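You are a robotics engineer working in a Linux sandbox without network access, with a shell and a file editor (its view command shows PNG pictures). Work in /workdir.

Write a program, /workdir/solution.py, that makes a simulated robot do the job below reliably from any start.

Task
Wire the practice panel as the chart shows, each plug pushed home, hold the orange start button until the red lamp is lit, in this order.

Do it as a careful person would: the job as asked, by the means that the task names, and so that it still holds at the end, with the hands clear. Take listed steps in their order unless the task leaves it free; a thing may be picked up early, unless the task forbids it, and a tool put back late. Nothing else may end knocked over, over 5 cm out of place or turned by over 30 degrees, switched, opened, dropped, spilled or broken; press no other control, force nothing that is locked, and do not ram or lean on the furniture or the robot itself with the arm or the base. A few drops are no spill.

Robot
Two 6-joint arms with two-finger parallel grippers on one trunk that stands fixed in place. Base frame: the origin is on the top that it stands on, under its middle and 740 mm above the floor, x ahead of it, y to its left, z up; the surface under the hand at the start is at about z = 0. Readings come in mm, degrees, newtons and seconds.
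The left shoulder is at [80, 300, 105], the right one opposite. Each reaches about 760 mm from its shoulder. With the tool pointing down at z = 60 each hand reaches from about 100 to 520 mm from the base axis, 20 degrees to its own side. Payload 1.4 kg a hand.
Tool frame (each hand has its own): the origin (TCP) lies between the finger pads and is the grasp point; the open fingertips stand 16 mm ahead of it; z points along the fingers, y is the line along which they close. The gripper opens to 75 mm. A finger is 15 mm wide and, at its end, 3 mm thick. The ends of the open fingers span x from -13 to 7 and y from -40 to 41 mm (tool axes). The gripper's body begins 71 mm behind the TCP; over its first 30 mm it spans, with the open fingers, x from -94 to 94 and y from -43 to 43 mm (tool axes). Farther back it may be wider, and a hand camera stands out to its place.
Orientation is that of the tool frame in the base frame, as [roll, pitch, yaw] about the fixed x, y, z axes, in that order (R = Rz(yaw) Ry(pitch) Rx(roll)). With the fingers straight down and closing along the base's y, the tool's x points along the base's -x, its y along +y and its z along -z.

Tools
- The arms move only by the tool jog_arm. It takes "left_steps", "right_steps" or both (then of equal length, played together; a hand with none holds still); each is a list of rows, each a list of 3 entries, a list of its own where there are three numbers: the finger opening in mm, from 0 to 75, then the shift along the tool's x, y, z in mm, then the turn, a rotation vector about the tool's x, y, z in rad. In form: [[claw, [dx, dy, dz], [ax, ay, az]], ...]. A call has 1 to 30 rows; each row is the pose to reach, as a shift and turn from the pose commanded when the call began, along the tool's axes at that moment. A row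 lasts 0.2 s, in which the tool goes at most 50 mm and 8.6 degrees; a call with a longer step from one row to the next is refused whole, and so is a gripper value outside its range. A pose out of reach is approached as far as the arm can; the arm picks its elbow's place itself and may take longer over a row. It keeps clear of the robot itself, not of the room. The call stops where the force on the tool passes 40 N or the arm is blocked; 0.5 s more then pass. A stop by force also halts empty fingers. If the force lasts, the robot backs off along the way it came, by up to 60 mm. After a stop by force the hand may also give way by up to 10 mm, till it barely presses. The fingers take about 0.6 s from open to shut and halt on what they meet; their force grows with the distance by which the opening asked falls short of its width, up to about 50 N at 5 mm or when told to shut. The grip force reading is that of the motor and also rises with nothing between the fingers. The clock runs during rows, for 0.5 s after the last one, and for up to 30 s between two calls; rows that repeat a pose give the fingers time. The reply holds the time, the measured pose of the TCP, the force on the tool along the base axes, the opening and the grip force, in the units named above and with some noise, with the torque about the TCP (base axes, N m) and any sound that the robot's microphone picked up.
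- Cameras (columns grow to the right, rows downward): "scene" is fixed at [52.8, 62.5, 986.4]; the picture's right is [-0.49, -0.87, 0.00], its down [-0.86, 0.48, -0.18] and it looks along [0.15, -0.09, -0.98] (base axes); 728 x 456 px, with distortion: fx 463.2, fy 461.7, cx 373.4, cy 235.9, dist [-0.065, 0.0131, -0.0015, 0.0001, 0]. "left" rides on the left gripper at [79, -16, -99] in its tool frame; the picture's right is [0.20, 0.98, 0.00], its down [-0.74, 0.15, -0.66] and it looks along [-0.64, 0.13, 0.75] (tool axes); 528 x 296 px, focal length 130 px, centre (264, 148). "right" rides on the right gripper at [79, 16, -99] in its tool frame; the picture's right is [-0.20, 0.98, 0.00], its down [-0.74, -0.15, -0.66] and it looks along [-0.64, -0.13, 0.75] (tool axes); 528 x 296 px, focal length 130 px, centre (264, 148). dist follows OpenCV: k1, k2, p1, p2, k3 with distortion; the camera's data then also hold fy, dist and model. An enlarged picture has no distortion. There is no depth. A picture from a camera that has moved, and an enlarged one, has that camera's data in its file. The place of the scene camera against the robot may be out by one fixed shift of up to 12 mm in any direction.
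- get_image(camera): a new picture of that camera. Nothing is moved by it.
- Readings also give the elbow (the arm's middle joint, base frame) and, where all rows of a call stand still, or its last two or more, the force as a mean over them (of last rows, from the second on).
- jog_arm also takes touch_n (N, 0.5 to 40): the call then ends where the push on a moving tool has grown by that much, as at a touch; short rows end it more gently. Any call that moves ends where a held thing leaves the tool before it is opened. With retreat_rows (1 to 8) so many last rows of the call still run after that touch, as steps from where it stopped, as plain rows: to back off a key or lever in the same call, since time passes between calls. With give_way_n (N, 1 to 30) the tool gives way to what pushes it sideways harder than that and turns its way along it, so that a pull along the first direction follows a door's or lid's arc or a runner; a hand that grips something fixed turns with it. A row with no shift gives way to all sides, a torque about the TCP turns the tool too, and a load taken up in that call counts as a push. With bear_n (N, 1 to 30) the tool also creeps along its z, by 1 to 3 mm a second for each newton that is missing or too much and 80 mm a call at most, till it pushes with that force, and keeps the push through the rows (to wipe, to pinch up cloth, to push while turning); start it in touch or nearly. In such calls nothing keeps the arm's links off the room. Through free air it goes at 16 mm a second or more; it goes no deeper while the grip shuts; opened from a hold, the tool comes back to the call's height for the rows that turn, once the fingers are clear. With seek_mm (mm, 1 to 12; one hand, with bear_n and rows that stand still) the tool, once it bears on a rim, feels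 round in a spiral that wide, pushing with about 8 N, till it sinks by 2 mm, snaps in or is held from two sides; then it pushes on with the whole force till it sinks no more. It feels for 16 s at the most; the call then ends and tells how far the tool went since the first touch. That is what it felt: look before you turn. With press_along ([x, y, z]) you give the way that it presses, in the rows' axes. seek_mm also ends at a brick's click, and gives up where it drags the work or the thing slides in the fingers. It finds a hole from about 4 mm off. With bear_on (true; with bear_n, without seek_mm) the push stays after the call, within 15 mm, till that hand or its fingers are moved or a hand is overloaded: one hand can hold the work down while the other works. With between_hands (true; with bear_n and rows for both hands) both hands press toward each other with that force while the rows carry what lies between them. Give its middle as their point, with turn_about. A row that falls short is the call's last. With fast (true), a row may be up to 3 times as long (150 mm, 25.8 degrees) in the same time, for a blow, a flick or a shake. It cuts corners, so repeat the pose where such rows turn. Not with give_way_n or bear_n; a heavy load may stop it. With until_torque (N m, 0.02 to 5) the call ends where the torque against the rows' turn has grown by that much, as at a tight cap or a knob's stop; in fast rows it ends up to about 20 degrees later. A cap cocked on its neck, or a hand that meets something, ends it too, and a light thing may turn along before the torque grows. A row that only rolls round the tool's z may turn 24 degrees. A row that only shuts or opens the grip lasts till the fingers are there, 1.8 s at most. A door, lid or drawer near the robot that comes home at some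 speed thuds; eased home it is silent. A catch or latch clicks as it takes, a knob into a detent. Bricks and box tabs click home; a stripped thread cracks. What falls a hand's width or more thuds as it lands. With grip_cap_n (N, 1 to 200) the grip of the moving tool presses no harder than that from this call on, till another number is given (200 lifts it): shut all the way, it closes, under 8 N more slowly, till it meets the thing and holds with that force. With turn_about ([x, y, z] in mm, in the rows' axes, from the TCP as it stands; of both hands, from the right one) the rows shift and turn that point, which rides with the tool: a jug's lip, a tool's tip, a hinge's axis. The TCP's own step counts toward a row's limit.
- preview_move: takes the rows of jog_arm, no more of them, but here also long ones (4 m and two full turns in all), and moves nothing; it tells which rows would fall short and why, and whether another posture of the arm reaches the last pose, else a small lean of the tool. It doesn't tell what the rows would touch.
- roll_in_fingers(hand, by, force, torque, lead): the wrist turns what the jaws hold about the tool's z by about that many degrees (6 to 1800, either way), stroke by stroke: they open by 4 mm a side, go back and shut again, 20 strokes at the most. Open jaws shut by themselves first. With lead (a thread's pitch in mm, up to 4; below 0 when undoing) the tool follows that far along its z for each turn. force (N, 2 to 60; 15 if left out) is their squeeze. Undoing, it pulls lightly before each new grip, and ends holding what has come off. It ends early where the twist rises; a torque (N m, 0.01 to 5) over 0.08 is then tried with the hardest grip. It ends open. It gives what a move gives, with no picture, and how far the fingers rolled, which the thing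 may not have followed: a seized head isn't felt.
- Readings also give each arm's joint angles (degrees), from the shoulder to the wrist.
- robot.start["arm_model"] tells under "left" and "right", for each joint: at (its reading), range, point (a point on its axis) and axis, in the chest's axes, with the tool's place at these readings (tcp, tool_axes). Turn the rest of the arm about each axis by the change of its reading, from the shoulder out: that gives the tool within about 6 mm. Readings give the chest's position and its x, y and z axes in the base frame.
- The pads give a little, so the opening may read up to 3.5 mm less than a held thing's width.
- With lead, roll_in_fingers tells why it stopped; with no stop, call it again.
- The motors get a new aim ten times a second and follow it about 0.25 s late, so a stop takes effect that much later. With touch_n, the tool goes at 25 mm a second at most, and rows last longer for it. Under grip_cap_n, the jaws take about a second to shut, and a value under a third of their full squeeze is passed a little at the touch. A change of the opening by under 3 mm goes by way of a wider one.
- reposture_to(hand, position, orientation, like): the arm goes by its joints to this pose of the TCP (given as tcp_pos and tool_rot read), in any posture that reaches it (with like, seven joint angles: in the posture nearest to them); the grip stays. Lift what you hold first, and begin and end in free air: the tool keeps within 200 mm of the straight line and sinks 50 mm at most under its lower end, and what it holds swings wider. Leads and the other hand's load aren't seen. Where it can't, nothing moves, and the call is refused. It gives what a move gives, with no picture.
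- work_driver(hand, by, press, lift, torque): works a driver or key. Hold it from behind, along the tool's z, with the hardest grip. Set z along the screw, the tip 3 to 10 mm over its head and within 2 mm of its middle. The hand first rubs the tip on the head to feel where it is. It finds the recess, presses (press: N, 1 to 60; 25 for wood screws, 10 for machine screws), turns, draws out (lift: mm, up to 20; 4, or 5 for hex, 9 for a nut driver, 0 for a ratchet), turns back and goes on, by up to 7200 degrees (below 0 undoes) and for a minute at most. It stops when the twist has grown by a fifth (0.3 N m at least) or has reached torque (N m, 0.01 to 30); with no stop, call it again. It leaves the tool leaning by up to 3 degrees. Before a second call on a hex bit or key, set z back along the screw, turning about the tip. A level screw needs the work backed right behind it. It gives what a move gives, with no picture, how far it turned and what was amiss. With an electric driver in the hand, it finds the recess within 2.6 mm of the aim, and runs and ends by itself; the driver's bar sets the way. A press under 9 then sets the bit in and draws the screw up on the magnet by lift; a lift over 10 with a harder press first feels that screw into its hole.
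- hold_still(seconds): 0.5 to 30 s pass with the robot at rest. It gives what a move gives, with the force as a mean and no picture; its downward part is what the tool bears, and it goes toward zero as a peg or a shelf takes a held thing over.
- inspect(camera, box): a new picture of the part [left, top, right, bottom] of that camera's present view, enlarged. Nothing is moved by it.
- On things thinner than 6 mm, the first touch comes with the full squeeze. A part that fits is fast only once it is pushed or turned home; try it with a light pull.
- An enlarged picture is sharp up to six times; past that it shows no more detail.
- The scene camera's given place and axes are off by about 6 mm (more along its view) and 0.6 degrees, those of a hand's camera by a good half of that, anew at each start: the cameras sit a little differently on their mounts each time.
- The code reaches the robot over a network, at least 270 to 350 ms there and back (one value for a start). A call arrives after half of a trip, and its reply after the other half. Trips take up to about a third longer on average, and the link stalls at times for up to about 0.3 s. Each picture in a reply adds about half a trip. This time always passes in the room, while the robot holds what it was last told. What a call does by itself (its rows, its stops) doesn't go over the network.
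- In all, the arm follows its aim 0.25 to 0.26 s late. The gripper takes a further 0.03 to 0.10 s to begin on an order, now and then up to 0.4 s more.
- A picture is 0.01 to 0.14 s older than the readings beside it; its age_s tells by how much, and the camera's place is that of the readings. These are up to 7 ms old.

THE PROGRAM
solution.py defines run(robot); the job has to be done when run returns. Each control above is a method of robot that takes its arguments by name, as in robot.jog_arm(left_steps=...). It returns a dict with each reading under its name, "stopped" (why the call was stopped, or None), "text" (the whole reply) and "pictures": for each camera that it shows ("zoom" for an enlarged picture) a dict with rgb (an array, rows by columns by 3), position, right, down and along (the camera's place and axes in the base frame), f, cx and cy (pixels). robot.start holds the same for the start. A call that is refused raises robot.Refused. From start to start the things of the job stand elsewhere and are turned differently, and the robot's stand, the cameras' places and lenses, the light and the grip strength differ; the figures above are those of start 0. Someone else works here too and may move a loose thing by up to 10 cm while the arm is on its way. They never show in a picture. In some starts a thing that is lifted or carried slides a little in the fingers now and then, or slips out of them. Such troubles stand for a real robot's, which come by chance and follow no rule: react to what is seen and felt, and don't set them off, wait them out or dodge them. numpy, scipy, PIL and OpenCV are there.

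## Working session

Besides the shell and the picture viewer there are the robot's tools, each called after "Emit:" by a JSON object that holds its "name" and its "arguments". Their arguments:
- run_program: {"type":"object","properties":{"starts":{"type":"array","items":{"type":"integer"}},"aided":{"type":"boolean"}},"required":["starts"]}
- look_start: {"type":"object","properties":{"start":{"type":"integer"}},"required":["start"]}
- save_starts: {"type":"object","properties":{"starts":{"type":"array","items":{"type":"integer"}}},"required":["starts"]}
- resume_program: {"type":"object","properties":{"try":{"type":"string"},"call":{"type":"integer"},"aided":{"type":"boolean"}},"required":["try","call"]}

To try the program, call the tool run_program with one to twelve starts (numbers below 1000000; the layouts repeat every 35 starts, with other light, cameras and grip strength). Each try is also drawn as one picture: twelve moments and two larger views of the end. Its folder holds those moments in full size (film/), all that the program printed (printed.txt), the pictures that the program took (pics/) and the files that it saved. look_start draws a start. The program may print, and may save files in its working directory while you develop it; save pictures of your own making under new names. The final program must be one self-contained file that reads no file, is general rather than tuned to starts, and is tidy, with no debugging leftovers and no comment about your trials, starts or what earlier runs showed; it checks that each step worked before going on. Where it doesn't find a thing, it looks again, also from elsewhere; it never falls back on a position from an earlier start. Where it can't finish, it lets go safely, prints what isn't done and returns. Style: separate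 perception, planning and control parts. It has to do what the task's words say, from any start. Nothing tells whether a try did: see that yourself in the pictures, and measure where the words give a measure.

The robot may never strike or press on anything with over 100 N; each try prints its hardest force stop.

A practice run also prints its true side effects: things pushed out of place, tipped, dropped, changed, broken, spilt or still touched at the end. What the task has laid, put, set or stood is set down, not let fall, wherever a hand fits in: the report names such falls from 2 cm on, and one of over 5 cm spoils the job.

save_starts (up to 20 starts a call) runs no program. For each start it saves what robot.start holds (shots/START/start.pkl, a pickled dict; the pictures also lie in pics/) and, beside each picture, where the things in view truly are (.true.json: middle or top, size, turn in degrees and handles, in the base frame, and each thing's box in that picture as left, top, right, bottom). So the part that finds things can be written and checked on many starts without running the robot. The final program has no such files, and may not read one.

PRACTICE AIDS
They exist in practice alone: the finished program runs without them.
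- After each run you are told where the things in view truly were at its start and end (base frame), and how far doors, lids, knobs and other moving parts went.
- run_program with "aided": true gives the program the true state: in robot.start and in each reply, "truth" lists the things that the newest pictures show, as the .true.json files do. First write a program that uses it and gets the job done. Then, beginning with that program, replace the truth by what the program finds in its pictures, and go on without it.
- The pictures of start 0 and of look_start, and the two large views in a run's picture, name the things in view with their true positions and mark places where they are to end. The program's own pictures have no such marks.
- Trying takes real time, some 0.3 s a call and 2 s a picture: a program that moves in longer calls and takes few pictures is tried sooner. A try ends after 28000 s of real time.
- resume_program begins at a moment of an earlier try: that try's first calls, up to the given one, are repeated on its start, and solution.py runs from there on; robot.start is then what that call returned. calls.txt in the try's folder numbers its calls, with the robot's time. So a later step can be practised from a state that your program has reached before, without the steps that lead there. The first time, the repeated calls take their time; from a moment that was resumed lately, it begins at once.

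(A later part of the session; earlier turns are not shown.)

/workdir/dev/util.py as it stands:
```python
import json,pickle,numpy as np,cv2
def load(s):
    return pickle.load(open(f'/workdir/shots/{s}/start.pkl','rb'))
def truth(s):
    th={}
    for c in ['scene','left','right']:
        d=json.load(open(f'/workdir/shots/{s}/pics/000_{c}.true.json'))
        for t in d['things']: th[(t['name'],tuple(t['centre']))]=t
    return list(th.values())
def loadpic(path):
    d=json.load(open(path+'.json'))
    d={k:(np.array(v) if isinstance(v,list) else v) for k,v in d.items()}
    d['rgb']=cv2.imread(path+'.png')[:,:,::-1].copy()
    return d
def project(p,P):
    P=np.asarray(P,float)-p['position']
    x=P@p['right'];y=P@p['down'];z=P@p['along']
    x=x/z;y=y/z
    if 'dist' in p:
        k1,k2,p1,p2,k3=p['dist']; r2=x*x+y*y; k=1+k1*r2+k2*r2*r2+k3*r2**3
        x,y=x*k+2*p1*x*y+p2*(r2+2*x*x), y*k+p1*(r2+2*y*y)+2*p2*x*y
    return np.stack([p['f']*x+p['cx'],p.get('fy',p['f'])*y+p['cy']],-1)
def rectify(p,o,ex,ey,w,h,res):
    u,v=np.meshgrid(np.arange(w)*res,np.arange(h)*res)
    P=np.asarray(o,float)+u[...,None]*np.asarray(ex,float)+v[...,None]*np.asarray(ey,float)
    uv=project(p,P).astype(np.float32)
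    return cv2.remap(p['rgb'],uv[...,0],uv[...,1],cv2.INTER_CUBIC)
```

```bash
cd /workdir && cat parts/i_job.py dev/hooks.py dev/mock.py dev/x1.py dev/x2.py
```

```text
# ======================================================================================================
# The job
# ======================================================================================================

SIDES = ('left', 'right')
SCENE_DOUBT, HAND_DOUBT = (0.7, 12.0), (4.0, 20.0)
SEARCH_SPOTS = [(-30, 240), (-30, -240), (-150, 90), (-150, -90), (0, 0), (140, 130), (140, -130), (-170, 260), (-170, -260),
                (-40, 380), (-40, -400), (130, 330), (130, -330), (-170, 400), (-170, -420)]
MOST_SETBACKS = 18


@dataclass
class Step:
    """A plan for one plug: a worker takes it, and plugs it in or lays it where the plugger can take it."""
    cost: float
    worker: Worker
    plugger: Worker
    plug: np.ndarray
    grasp: Choice
    socket: str


class Job:
    def __init__(self, robot):
        self.rig, self.workers, self.wiring, self.lamp_lit = Rig(robot), [], None, False
        self.room = self.scene = None
        self.doubtful, self.sounds_heeded = set(), 0
        self.last_seen, self.failed_steps, self.setbacks = {}, [], []

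    # --- Getting to know the place ---

    def find_robot_pose(self):
        """The robot's pose in the panel's frame. If no camera finds the panel, the arms are drawn up."""
        for _ in range(4):
            for camera, doubt in zip(('scene', *SIDES), (SCENE_DOUBT, HAND_DOUBT, HAND_DOUBT)):
                picture = self.rig.picture(camera)
                place = find_panel(View(picture, camera_pose(picture), doubt))
                if place is not None:
                    return inv(place)
            for arm in (Arm(self.rig, name, IDENTITY) for name in SIDES):
                arm.move([arm.q + [0, -12, 0, 0, 0, 0]], 0.5)
        raise Setback('the panel was not found')

    def look_down(self, points):
        """An enlarged view from the scene camera."""
        return View(self.rig.picture('scene', self.scene, points), self.scene.pose, SCENE_DOUBT)

    def outlooks(self, target, stand_off, count):
        """Hand-camera poses over a target, for the arm that gets there best: the worker and the choices."""
        options = [(worker, worker.planner.outlooks(target, stand_off, 35)) for worker in self.workers]
        worker, choices = min(options, key=lambda option: option[1][0].cost if option[1] else np.inf)
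        return worker, worker.planner.unlike(choices, count)

    def note_chart(self, view):
        place, wiring = read_chart(view)
        self.room.chart = place if self.room.chart is None else self.room.chart
        self.wiring = self.wiring or wiring

    def study_chart(self):
        """Read the chart with the scene camera, or else with the hands' cameras from several places."""
        for attempt in range(3):
            if self.room.chart is None:
                sheet = cube(np.mean(CHART_ZONE, 0), np.ptp(CHART_ZONE, axis=0) / 2)
            else:
                sheet = apply(self.room.chart, [on_chart(x, y) for x in (-100, 100) for y in (-170, 170)])
            self.note_chart(self.look_down(sheet))
            for worker in self.workers:
                choices = worker.planner.outlooks(sheet.mean(0), [230.0, 290.0], 40, (55, 70, 85)) if self.wiring is None else []
                for choice in worker.planner.unlike(choices, 3)[attempt:attempt + 1]:
                    with suppress(Setback):
                        worker.travel(choice.tool, WIDE_OPEN)
                        self.note_chart(worker.arm.look(sheet))
                    worker.rest()
            if self.wiring:
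                return
        raise Setback('the chart could not be read')

    def survey(self):
        robot_pose, picture = self.find_robot_pose(), self.rig.start['pictures']['scene']
        self.room, self.scene = Room(robot_pose[:3, 3]), View(picture, robot_pose @ camera_pose(picture), SCENE_DOUBT)
        locate_on_panel(self.scene)
        self.note_chart(self.scene)
        left, right = (Arm(self.rig, name, robot_pose) for name in SIDES)
        self.workers = [Worker(self.room, left, right), Worker(self.room, right, left)]
        for worker in self.workers:
            worker.rest(WIDE_OPEN)
        for worker in self.workers:
            worker.calibrate()
            worker.rest()
        if self.wiring is None:
            self.study_chart()

    # --- Finding the loose plugs ---

    def loose_plugs(self, views, colour):
        plugs = []
        sightings = sum((find_lying_plugs(view, colour, unlikely_pixels(view, self.room)) for view in views), [])
        for sighting in sorted(sightings, key=lambda s: -s.worth):
            if all(length(sighting.middle - other.middle) > 10 for other in plugs):
                plugs.append(sighting)
        return [sighting.pose for sighting in plugs]

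    def search_from_above(self):
        views = [self.look_down(cube(np.array([-20, y, 0]), [230, 250, 0])) for y in (200, -200)]
        found = {colour: self.loose_plugs(views, colour) for colour in self.open_leads()}
        self.last_seen.update({colour: plugs for colour, plugs in found.items() if plugs})
        return found

    def search_by_hand(self, colour):
        """Look over the table with the hands' cameras, beginning near where the lead was last."""
        known = [plug[:3, 3] for plug in self.last_seen.get(colour, [])] + [top_of(socket) for socket in self.wiring[colour]]
        spots = np.c_[SEARCH_SPOTS, np.zeros(len(SEARCH_SPOTS))]
        for spot in sorted(spots, key=lambda spot: length(spot - known).min() + length(spot - known[0]) / 2):
            worker, choices = self.outlooks(spot, [130.0, 180.0], 3)
            for choice in choices[self.setbacks.count(colour) % max(len(choices), 1):][:1]:
                plugs = []
                with suppress(Setback):
                    worker.travel(choice.tool, WIDE_OPEN)
                    plugs = self.loose_plugs([worker.arm.look(disc(spot, 120))], colour)
                worker.rest()
                if plugs:
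                    self.last_seen[colour] = plugs
                    return plugs
        return []

    # --- Wiring ---

    def open_sockets(self, colour):
        return [socket for socket in self.wiring[colour] if socket not in self.room.seated]

    def open_leads(self):
        """The leads that are still to be wired, those farthest from the robot first."""
        return sorted(filter(self.open_sockets, self.wiring), key=lambda colour: -sum(SOCKETS[s][0] for s in self.wiring[colour]))

    def anchor(self, colour):
        return next((top_of(socket) + BOOT_END * UP for socket in self.wiring[colour] if socket in self.room.seated), None)

    def far_end(self, colour, plug, plugs):
        ends = [self.anchor(colour)] + [apply(other, [0, 0, -BOOT_END]) for other in plugs if other is not plug]
        return next((end for end in ends if end is not None), plug[:3, 3])

    def choose_step(self, colour, plugs, others):
        """The cheapest way to get one of the plugs into a socket without dragging the lead's other end far."""
        steps = []
        reaches = {(plugger, socket): plugger.planner.insertions(held_plug(BEST_GRIP_ANGLE), socket, self.anchor(colour))[:1]
                   for plugger in self.workers for socket in self.open_sockets(colour)}
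        for worker, plug in product(self.workers, plugs):
            failed = sum(who is worker and length(where - plug[:3, 3]) < 12 for who, where in self.failed_steps)
            grasps = worker.planner.grasps(plug, [other for other in others if other is not plug])
            for (plugger, socket), insertions in reaches.items():
                if grasps and insertions:
                    drag = max(length(self.far_end(colour, plug, plugs) - top_of(socket)) - 120, 0) / 30
                    cost = grasps[0].cost + insertions[0].cost + drag + 8 * failed + 12 * (plugger is not worker)
                    steps.append(Step(cost, worker, plugger, plug, grasps[0], socket))
        return min(steps, key=lambda step: step.cost, default=None)

    def hand_over(self, worker, taker, near, others=()):
        """Lay the held plug on the table where the taker can take it well."""
        def cost(berth):
            grasps = taker.planner.grasps(frame(berth.way, UP, np.r_[(berth.tool @ worker.held)[:2, 3], PLUG_RADIUS]))
            return berth.cost + (grasps[0].cost if grasps else 50)
        berths = worker.planner.berths(worker.held, near, others, worker.anchor)
        if not berths:
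            raise Setback(f'there is no place to lay the {worker.colour} plug down')
        worker.lay_down(min(berths[:60:2], key=cost))

    def free_hand(self, worker, others=()):
        """Leave a hand empty and out of the way, whatever it was doing."""
        if worker.held is not None:
            with suppress(Setback):
                self.hand_over(worker, worker, worker.arm.tool[:3, 3], others)
        if worker.arm.opening < RELEASE_OPENING:
            worker.let_go()
        worker.rest()

    def wire_one(self, colour):
        """Get one more plug of a lead into its socket, or at least to a better place."""
        found = self.search_from_above()
        others = sum(found.values(), [])
        plugs = found[colour]
        step = self.choose_step(colour, plugs, others)
        if step is None or self.setbacks[-2:] == [colour] * 2:
            plugs = self.search_by_hand(colour) or plugs
            step = self.choose_step(colour, plugs, [])
        if step is None:
            self.doubtful.update(self.open_sockets(colour) if not plugs else [])
            raise Setback(f'no {colour} plug lies where a hand can take it' if plugs else f'no loose {colour} plug was found')
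        worker = step.worker
        worker.colour, worker.anchor, worker.far_end = colour, self.anchor(colour), self.far_end(colour, step.plug, plugs)
        others = [other for other in others if length(other[:3, 3] - step.plug[:3, 3]) > 12]
        try:
            worker.pick(step.plug, step.grasp)
            if step.plugger is worker:
                worker.insert(step.socket)
            else:
                self.hand_over(worker, step.plugger, top_of(step.socket), others)
        except Setback:
            self.failed_steps.append((worker, step.plug[:3, 3]))
            if length(worker.arm.tool[:3, 3] - top_of(step.socket)) < 100:
                self.doubtful.add(step.socket)
            raise
        finally:
            self.free_hand(worker, others)

    def check_socket(self, socket):
        """See whether the right plug is home in a socket, and push it home if it stands out."""
        colour = next(colour for colour, pair in self.wiring.items() if socket in pair)
        self.room.seated.pop(socket, None)
        reaches = [(worker, worker.planner.insertions(held_plug(BEST_GRIP_ANGLE), socket)) for worker in self.workers]
        worker = min(reaches, key=lambda reach: reach[1][0].cost if reach[1] else np.inf)[0]
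        worker.colour = colour
        try:
            rise = worker.sight_standing(socket)
            if rise is not None and rise > 2.5:
                worker.reseat(socket, rise)
            elif rise is not None:
                self.room.seated[socket] = colour
            self.doubtful.remove(socket)
        finally:
            self.free_hand(worker)

    def heed_sounds(self):
        """A plug that comes out of its socket pops."""
        if self.rig.heard('pop', self.sounds_heeded):
            self.doubtful.update(self.room.seated)
        self.sounds_heeded = len(self.rig.sounds)

    # --- Starting the circuit ---

    def start_circuit(self):
        presses = [(worker, press) for worker in self.workers for press in
                   worker.planner.unlike(worker.planner.presses(top_of('START'), top_of('RUN')), 2)]
        if not presses:
            raise Setback('no hand reaches the start button')
        worker, press = sorted(presses, key=lambda option: option[1].cost)[self.setbacks.count('button') % len(presses)]
        try:
            self.lamp_lit = worker.hold_start(press)
        finally:
            self.free_hand(worker)
        if not self.lamp_lit:
            self.doubtful.update(self.room.seated)
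            raise Setback('the red lamp did not light')

    # --- The whole ---

    def work(self):
        """Do the next thing that is due, until all is done or too much has gone wrong."""
        for _ in range(60):
            self.heed_sounds()
            if self.doubtful:
                task, action = 'check', partial(self.check_socket, min(self.doubtful))
            elif self.open_leads():
                task = min(self.open_leads(), key=lambda colour: self.setbacks.count(colour) // 4)
                action, self.lamp_lit = partial(self.wire_one, task), False
            elif not self.lamp_lit:
                task, action = 'button', self.start_circuit
            else:
                return
            try:
                action()
            except Setback as setback:
                print(f'Setback: {setback}.')
                self.setbacks.append(task)
                if len(self.setbacks) >= MOST_SETBACKS:
                    return

    def report(self):
        if self.wiring is None:
            return 'Not done: nothing is wired and the start button was not pressed.'
        missing = [f'{colour} plug in {socket}' for colour in self.wiring for socket in self.open_sockets(colour)]
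        missing += [] if self.lamp_lit else ['start button held until the red lamp is lit']
        return f"Not done: {', '.join(missing)}." if missing else 'Done: the panel is wired and the red lamp was lit.'


def run(robot):
    job = Job(robot)
    try:
        job.survey()
        job.work()
    except Setback as setback:
        print(f'Stopped: {setback}.')
    print(job.report())
# dev-only logging hooks
import pickle,time,sys
np.set_printoptions(precision=1,suppress=True,linewidth=200)
G={'n':0,'ws':[]}
def log(*a):
    rig=G.get('rig'); print('[%d %.0fs]'%(G['n'],rig.readings['time'] if rig else 0),*[('%.1f'%x if isinstance(x,(float,np.floating)) else x) for x in a],flush=True)
def setup(job):
    G.update(job=job,rig=job.rig); t=job.rig.start.get('truth')
    if t:
        b=[x for x in t if x['name']=='orange start button']; l=[x for x in t if x['name']=='red run lamp']
        if b and l:
            R=turn(UP,np.float64(l[0]['yaw']+90)); G['W']=inv(pose(R,np.array(b[0]['centre'])*[1,1,0]-R@[48,-25,0]))
def true_poses(c):
    out=[]
    for t in G['rig'].readings.get('truth') or []:
        if t['name']==c+' plug' and 'W' in G:
            a=np.radians(90-t.get('tilt',90)); d=heading(t['yaw']-90.)*np.cos(a)-np.sin(a)*UP; out.append(G['W']@frame(d,UP if a<1.4 else [0,1,0],np.array(t['centre'])+8*d))
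    return out
def brief(p): return np.r_[apply(p,[0,0,-8.]),bearing(p[:3,2]),np.degrees(np.arcsin(-p[2,2]))].round().astype(int).tolist()
def true_plugs(c): return [brief(p) for p in true_poses(c)]
def record(kind,view,w,colour=None):
    room=G['job'].room
    d=dict(kind=kind,n=G['n'],f=view.f,centre=view.centre,pose=view.pose.copy(),doubt=view.doubt,seated=dict(room.seated),chart=room.chart,true={c:true_poses(c) for c in LEAD_COLOURS},colour=colour)
    if w is not None: d.update(arm=w.arm.name,q=w.arm.q,seat=w.arm.model.seat,held=w.held,angle=w.angle,colour=w.colour,gap=w.arm.gap)
    d['rgb']=cv2.imencode('.jpg',view.rgb,[cv2.IMWRITE_JPEG_QUALITY,97,cv2.IMWRITE_JPEG_SAMPLING_FACTOR,cv2.IMWRITE_JPEG_SAMPLING_FACTOR_444])[1]
    with open('views.pkl','ab') as f: pickle.dump(d,f)
def snapshot():
    job=G['job']; d={k:v for k,v in job.__dict__.items() if k not in('rig','workers','failed_steps')}
    d['workers']=[({k:v for k,v in w.__dict__.items() if k not in('room','arm','planner')},dict(w.arm.model.__dict__,kinematics=None),w.arm.lead,w.arm.opening) for w in job.workers]
    d['room']=dict(job.room.__dict__); d['scene']=job.scene.pose; d['W']=G.get('W')
    with open('states.pkl','ab') as f: pickle.dump((G['n'],d),f)
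_call=Rig.call
def call(self,control,**a):
    G['rig']=self; r=_call(self,control,**a); G['n']+=1
    extra=[l.replace('the commanded pose','cp')[:90] for l in r['text'].split('\n') if not l.startswith(('left_','right_','time','chest','stops so far')) and 'joints allow' not in l and control not in('inspect','get_image','hold_still')]
    if extra: log('  !',extra)
    return r
Rig.call=call
def worker_of(arm): return [w for w in G['job'].workers if w.arm is arm][0]
_look=Arm.look
def look(self,points=None):
    v=_look(self,points); f=sys._getframe(1); kind=f.f_code.co_name
    if kind=='sight_panel': kind=f.f_back.f_back.f_code.co_name
    record(kind,v,worker_of(self)); return v
Arm.look=look
_look2=Arm.look_at_hand
def look_at_hand(self,points):
    v=_look2(self,points); record(sys._getframe(1).f_code.co_name,v,worker_of(self)); return v
Arm.look_at_hand=look_at_hand
def wrap(cls,name,after=None,before=None):
    f=getattr(cls,name)
    def g(self,*a,**k):
        if before: before(self,*a,**k)
        r=f(self,*a,**k)
        if after: after(self,r,*a,**k)
        return r
    g.__name__=name; setattr(cls,name,g)
def held_text(h): return 'ang %.1f back %.1f sunk %.1f'%(grip_angle(h),*grip_place(h))
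_learn=ArmModel.learn
def learn(self,q,camera):
    d=change_between(self.tool(q),camera@inv(self.seat)); _learn(self,q,camera)
    if np.abs(d[3:]).max()>4 and len(self.sightings)>3: log('  learn',d)
ArmModel.learn=learn
wrap(Job,'__init__',lambda s,r,*a:setup(s))
wrap(Job,'survey',lambda s,r:[log('CAL',w.arm.name,len(w.arm.model.sightings),w.arm.model.errors,np.array(w.seats).tolist() if len(w.seats)!=2 else w.seats[0]) for w in s.workers])
wrap(Job,'look_down',lambda s,r,*a:record('scene',r,None))
wrap(Job,'heed_sounds',before=lambda s:snapshot())
wrap(Job,'choose_step',lambda s,r,c,plugs,o:log('STEP',c,[brief(p) for p in plugs],'true',true_plugs(c),'->',r and (r.worker.arm.name,r.plugger.arm.name,r.socket,brief(r.plug)[:2],'cost %.1f grasp %.1f angle %.0f'%(r.cost,r.grasp.cost,grip_angle(inv(r.grasp.tool)@r.plug)))))
wrap(Job,'search_by_hand',before=lambda s,c:log('HANDSEARCH',c))
wrap(Job,'study_chart',before=lambda s:log('STUDY CHART'))
wrap(Job,'check_socket',before=lambda s,c:log('CHECK',c))
wrap(Worker,'sight_standing',lambda s,r,*a:log('  standing',a,r))
wrap(Worker,'lay_down',lambda s,r,*a:log('LAID',s.arm.tool[:3,3],true_plugs(s.colour)))
wrap(Worker,'sight_lying',lambda s,r,*a:log('  lying',brief(r[0]),'others',len(r[1]),'true',true_plugs(s.colour)))
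def after_held(s,r,*a):
    G['held']='None' if r is None else held_text(r.pose)+' b%.2f p%.2f'%(r.body,r.pin)
    if not a or a[0] is None: log('  held',G['held'],'prior %.1f'%s.angle,'gap',s.arm.gap)
wrap(Worker,'sight_held',after_held)
def after_socket(s,r,*a):
    est=s.arm.tool@s.held; c=apply(est,[0,0,-8.]); t=min(true_poses(s.colour),key=lambda p:length(p[:3,3]-c),default=None); tx=''
    if t is not None:
        ray=unit(c-s.arm.camera[:3,3]); tx='| along %.1f truelean %.0f'%((c-apply(t,[0,0,-8.]))@ray,angle_between(t[:3,2],-UP))
    log('  socket off',r,'lean',angle_between(est[:3,2],-UP),G['held'],tx)
wrap(Worker,'sight_socket',after_socket)
wrap(Worker,'sight_panel',lambda s,r,*a:r is None and log('  NO PANEL'))
wrap(Worker,'pivot',lambda s,r,*a:log('pivoted',s.arm.tool[:3,3],true_plugs(s.colour)))
wrap(Worker,'insert',lambda s,r,*a:log('INSERTED',a[0],true_plugs(s.colour)))
wrap(Worker,'plug_in',lambda s,r,*a:r or log('PLUG_IN FAILED'))
wrap(Worker,'push_home',lambda s,r,*a:r or log('PUSH FAILED'))
_lit=is_lit
def is_lit(a,b):
    r=_lit(a,b); log('LAMP',np.round(a,2).tolist(),np.round(b,2).tolist(),r); return r
_move=Arm.move
def move(self,waypoints,pace=1.0,pressing=False,**o):
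    r=_move(self,waypoints,pace,pressing,**o)
    if pressing: log('  press: lead',self.tool[:3,3]-self.model.tool(self.unloaded)[:3,3],'at',self.tool[:3,3],'F',np.array(self.rig.readings[self.name+'_contact_force']))
    return r
Arm.move=move
_init=Setback.__init__
def sinit(self,*a): _init(self,*a); log('  (raise)',*a)
Setback.__init__=sinit
from u2 import *
import lib,traceback
WIRING={'red':['+24 V','FUSE 1'],'yellow':['FUSE 2','START 13'],'green':['RUN X1','START 14'],'blue':['RUN X2','0 V']}
class Robot:
    class Refused(Exception): pass
    def __init__(s,n):
        s.start=pickle.load(open('/workdir/shots/%d/start.pkl'%n,'rb')); s.r={k:v for k,v in s.start.items() if k.startswith(('left_','right_'))}; s.calls=0; s.rows=0
        s.plugs={c:true_plugs(n,c) for c in LEAD_COLOURS}; s.snap=False
    def jog_arm(s,left_steps=None,right_steps=None,**k):
        name,rows=('left',left_steps) if left_steps else ('right',right_steps); s.calls+=1; s.rows+=len(rows)+3
        assert 1<=len(rows)<=30
        prev=IDENTITY
        for o,d,a in rows:
            T=pose(from_rotvec(np.degrees(a)),d); c=change_between(prev,T); prev=T
            assert length(c[3:])<=50 and length(c[:3])<=8.6,c
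        T0=pose(Rotation.from_euler('xyz',s.r[name+'_tool_rot'],degrees=True).as_matrix(),s.r[name+'_tcp_pos']); T=T0@prev
        s.r[name+'_tcp_pos']=T[:3,3].tolist(); s.r[name+'_tool_rot']=Rotation.from_matrix(T[:3,:3]).as_euler('xyz',degrees=True).tolist(); s.r[name+'_finger_gap']=11.2 if o==0 else o
        t='heard: snap' if s.snap else ''; s.snap=False
        return dict(s.r,stopped=None,text=t)
    def hold_still(s,seconds): return dict(s.r,stopped=None,text='')
    def get_image(s,camera): return dict(text='',pictures={camera:s.start['pictures'][camera]})
    def inspect(s,camera,box): return dict(text='',pictures={'zoom':{k:v for k,v in s.start['pictures'][camera].items() if k!='dist'}})
R=None
lib.locate_on_panel=lambda v:True
lib.find_camera_seat=lambda v,g:v.pose
lib.find_lying_plugs=lambda v,c,i:[Sighting(p,1,1,1) for p in R.plugs[c]]
lib.find_held_plug=lambda v,c,b,a:Sighting(b,1,1)
lib.find_standing_plug=lambda *a:5.
lib.unlikely_pixels=lambda *a:None
lib.is_lit=lambda *a:True
lib.Arm.FRICTION=np.full(6,1e-6); lib.Arm.STIFFNESS=np.full(6,1e9)
def study(job): job.wiring=WIRING; print('  study')
lib.Job.study_chart=study
_grip=Worker.grip
def grip(w,a):
    P=R.plugs[w.colour]
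    if P: P.pop(int(np.argmin([length(p[:3,3]-w.arm.tool[:3,3]) for p in P])))
    _grip(w,a); R.log.append('%s%s%.0f'%(w.colour[0].upper(),w.arm.name[0],a))
Worker.grip=grip
_lay=Worker.lay_down
def lay(w,b): h=w.held; _lay(w,b); R.plugs[w.colour].append(frame(b.way,UP,np.r_[(b.tool@h)[:2,3],6])); R.log.append('lay%s'%b.tool[:2,3].round())
Worker.lay_down=lay
_piv=Worker.pivot
def piv(w,t): _piv(w,t); R.log.append('p%.0f'%w.angle)
Worker.pivot=piv
_glide=Arm.glide
def glide(a,goal,pace=.4,**o):
    if pace==0.1:
        f=sys._getframe(1); goal=shifted(f.f_locals['end'],-2*f.f_locals['way'])
    return _glide(a,goal,pace,**o)
Arm.glide=glide
_ph=Worker.push_home
def ph(w,s): R.snap=True; return _ph(w,s)
Worker.push_home=ph
if os.environ.get("HOOKS"): os.chdir("/tmp"); exec(open("/workdir/dev/hooks.py").read(),lib.__dict__)
for n in map(int,sys.argv[1:]):
    R=Robot(n); R.log=[]; t=time.time(); print('start',n)
    try: run(R)
    except Exception: traceback.print_exc()
    print('  ',' '.join(R.log),'| calls',R.calls,'%.0fs sim'%(R.rows*.2),'%.0fs'%(time.time()-t),flush=True)
exec(open('/workdir/dev/hooks.py').read())
_run=run
def run(robot):
    t=time.process_time(); w=time.time(); _run(robot); log('cpu',time.process_time()-t,'wall',time.time()-w)
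import pickle
np.set_printoptions(precision=1,suppress=True,linewidth=200)
def run(robot):
    st=pickle.load(open('/workdir/shots/8/start.pkl','rb'))
    class R: pass
    rig=Rig(robot); rig.start=dict(st)
    arm=Arm(rig,'right',np.eye(4)); rig.readings.update(robot.start)
    def show(r,tag):
        print(tag,'t %.1f'%r['time'],'pos',np.array(r['right_tcp_pos']),'rot',np.array(r['right_tool_rot']),'F',np.array(r['right_contact_force']),'T',np.round(r['right_torque'],2).tolist(),[l[:150] for l in r['text'].split('\n') if not l.startswith(('left_','right_','time','chest','stops so far'))])
    arm.opening=0.
    show(arm.jog([IDENTITY]*3),'start')
    for n in (12,18,24):
        along=arm.tool[:3,:3].T@-UP
        show(arm.jog([IDENTITY]*12,bear_n=n,press_along=along.tolist()),'bear%d'%n)
        arm.look_at_hand(cube(PINCH+[12,0,10],[36,12,30]))
    show(arm.jog([IDENTITY]*3),'end')
```

```bash
cd /workdir && ls runs | tail -8 && ls runs/023_start34 && cat dev/loops.py && cat dev/u2.py && cat dev/show.py && cat dev/lay2.py
```

```text
019_start9
020_start8
021_start8
022_start8
023_start11
023_start15
023_start34
023_start8
calls.txt
film
film.png
pics
printed.txt
solution.py
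states.pkl
views.pkl
from u2 import *
ims=[]
for run in sys.argv[1:]:
    V=views(run); prev={}; lastsock=None
    for i,d in enumerate(V):
        if d['kind']=='sight_socket': lastsock=d
        if d['kind']=='scene' and d['seated']!=prev and lastsock is not None and i+1<len(V) and V[i+1]['kind']=='scene':
            new=[s for s in d['seated'] if s not in prev]; prev=d['seated']
            if not new or list(prev.values()).count(prev[new[0]])<2: continue
            xs,ys=np.meshgrid(np.arange(150,-150,-1.2),np.arange(220,-220,-1.2),indexing='ij'); P=np.stack([xs,ys,0*xs+62],-1)
            a,b=mkview(d),mkview(V[i+1]); im=np.where(a.shows(a.project(P))[...,None],a.sample(a.project(P)),b.sample(b.project(P))).copy()
            px=lambda p:(int((220-p[1])/1.2),int((150-p[0])/1.2)); t=top_of(new[0]); h=unit((t-lastsock['pose'][:3,3])*[1,1,0])
            cv2.arrowedLine(im,px(t),px(t+70*h),(255,0,255),1); cv2.putText(im,run[4:]+' '+new[0],(3,14),0,0.5,(255,255,0),1); ims.append(im)
while len(ims)%4: ims.append(ims[0]*0)
cv2.imwrite('v.png',np.vstack([np.hstack(ims[i:i+4]) for i in range(0,len(ims),4)])[:,:,::-1])
import sys,time,json,pickle,glob,os
from lib import *
from util import load,truth,loadpic
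np.set_printoptions(precision=1,suppress=True,linewidth=200)
def true_panel(s):
    t=truth(s%35)
    b=np.array([x for x in t if x['name']=='orange start button'][0]['centre']); l=[x for x in t if x['name']=='red run lamp'][0]
    R=turn(UP,np.float64(l['yaw']+90)); return pose(R,b*[1,1,0]-R@[48,-25,0])
def true_plugs(s,c,things=None):
    W=inv(true_panel(s)); out=[]
    for t in (things or truth(s)):
        if t['name']==c+' plug':
            d=heading(t['yaw']-90.); out.append(W@frame(d,UP,np.array(t['centre'])+8*d))
    return out
def draw(view,plug,im,k=1,col=(255,0,255)):
    pts,nr,names=plug_outline(view,plug)
    for p in view.project(apply(plug,pts)): cv2.circle(im,tuple(np.round((p+0.5)*k-0.5).astype(int).tolist()),0 if k==1 else 1,col,-1)
def loadall(path):
    out=[]
    with open(path,'rb') as f:
        while True:
            try: out.append(pickle.load(f))
            except EOFError: return out
def rundir(p): return sorted(glob.glob('/workdir/runs/%s*'%p))[-1]
def views(p): return loadall(rundir(p)+'/views.pkl')
def mkview(d):
    v=View(dict(rgb=cv2.imdecode(d['rgb'],1),f=d['f'],cx=d['centre'][0]+.5,cy=d['centre'][1]+.5),d['pose'].copy(),(1,1)); v.doubt=d['doubt'].copy(); return v
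def sheet(ims,cols,labels=None,flip=True,W=None,name='v.png'):
    W=W or min(528,1500//cols); H=W*296//528; out=[]
    for i,im in enumerate(ims):
        if flip and im.shape[1]<600: im=im[::-1,::-1]
        s=min(W/im.shape[1],H/im.shape[0]); im=cv2.resize(im,None,fx=s,fy=s,interpolation=cv2.INTER_AREA if s<1 else cv2.INTER_CUBIC)
        o=np.zeros((H,W,3),np.uint8); o[:min(H,im.shape[0]),:min(W,im.shape[1])]=im[:H,:W]
        if labels: cv2.putText(o,str(labels[i]),(3,14),0,0.45,(255,0,255),1)
        out.append(o)
    while len(out)%cols: out.append(out[0]*0)
    cv2.imwrite('/workdir/dev/'+name,np.vstack([np.hstack(out[i:i+cols]) for i in range(0,len(out),cols)])[:,:,::-1])
from u2 import *
V=views(sys.argv[1]); cols=int(sys.argv[2]); a=sys.argv[3]
if ',' in a: w=[int(x) for x in a.split(',') if x]; V=[d for d in V if d['n'] in w]
elif a.isdigit(): V=[d for d in V if int(a)<=d['n']<=int(sys.argv[4])]
else: V=[d for d in V if d['kind']==a][:24]
sheet([mkview(d).rgb for d in V],cols,['%d %s'%(d['n'],d['kind']) for d in V])
from u2 import *
ims=[]
for s in range(35):
    st=load(s); P=true_panel(s); W=inv(P)
    v=View(st['pictures']['scene'],W@camera_pose(st['pictures']['scene']),(0.7,12.)); locate_on_panel(v)
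    xs,ys=np.meshgrid(np.arange(300,-320,-3.),np.arange(480,-480,-3.),indexing='ij')
    im=v.sample(v.project(np.stack([xs,ys,0*xs+3],-1))).copy()
    px=lambda p:(int((480-p[1])/3),int((300-p[0])/3))
    for y in(300,-300): cv2.circle(im,px(apply(W,[80,y,0.])),8,(255,0,255),-1)
    cv2.putText(im,str(s),(3,14),0,0.5,(255,255,0),2)
    ims.append(im)
cv2.imwrite('v.png',np.vstack([np.hstack(ims[i:i+5]) for i in range(0,35,5)])[:,:,::-1])
```

View /workdir/start0/pics/000_scene.png

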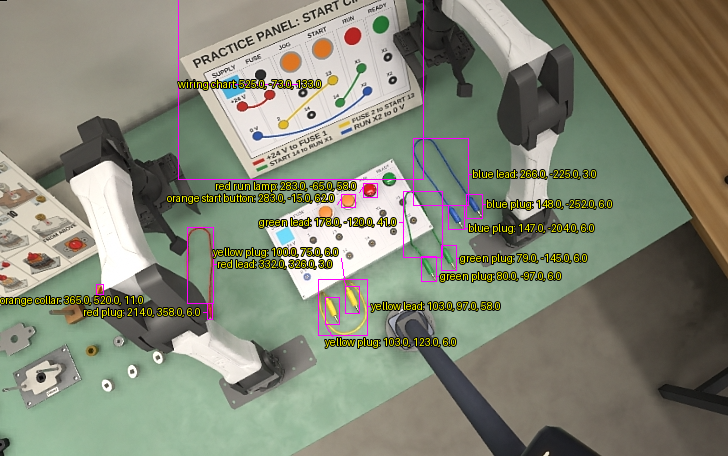

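```bash
cd /workdir && ls runs/023_start8/film runs/023_start15/film; python - <<'E'
import cv2,glob,numpy as np
ims=[]
for s in (8,15,34,11):
    f=sorted(glob.glob('/workdir/runs/023_start%d/film/*'%s))
    im=cv2.imread(f[-1]); print(f[-3:],im.shape); ims.append(cv2.resize(im,(750,int(750*im.shape[0]/im.shape[1]))))
cv2.imwrite('/workdir/dev/v2.png',np.vstack([np.hstack(ims[:2]),np.hstack(ims[2:])]))
E
```

```text
runs/023_start15/film:
00_0s.png
01_73s.png
02_134s.png
03_267s.png
04_433s.png
05_734s.png
06_906s.png
07_1244s.png
08_1538s.png
09_2107s.png
10_2460s.png
11_2844s.png

runs/023_start8/film:
00_0s.png
01_73s.png
02_125s.png
03_252s.png
04_483s.png
05_744s.png
06_927s.png
07_1268s.png
08_1733s.png
09_2250s.png
10_2495s.png
11_2779s.png
['/workdir/runs/023_start8/film/09_2250s.png', '/workdir/runs/023_start8/film/10_2495s.png', '/workdir/runs/023_start8/film/11_2779s.png'] (400, 640, 3)
['/workdir/runs/023_start15/film/09_2107s.png', '/workdir/runs/023_start15/film/10_2460s.png', '/workdir/runs/023_start15/film/11_2844s.png'] (400, 640, 3)
['/workdir/runs/023_start34/film/09_911s.png', '/workdir/runs/023_start34/film/10_1134s.png', '/workdir/runs/023_start34/film/11_1296s.png'] (400, 640, 3)
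['/workdir/runs/023_start11/film/09_3062s.png', '/workdir/runs/023_start11/film/10_3764s.png', '/workdir/runs/023_start11/film/11_4224s.png'] (400, 640, 3)
```

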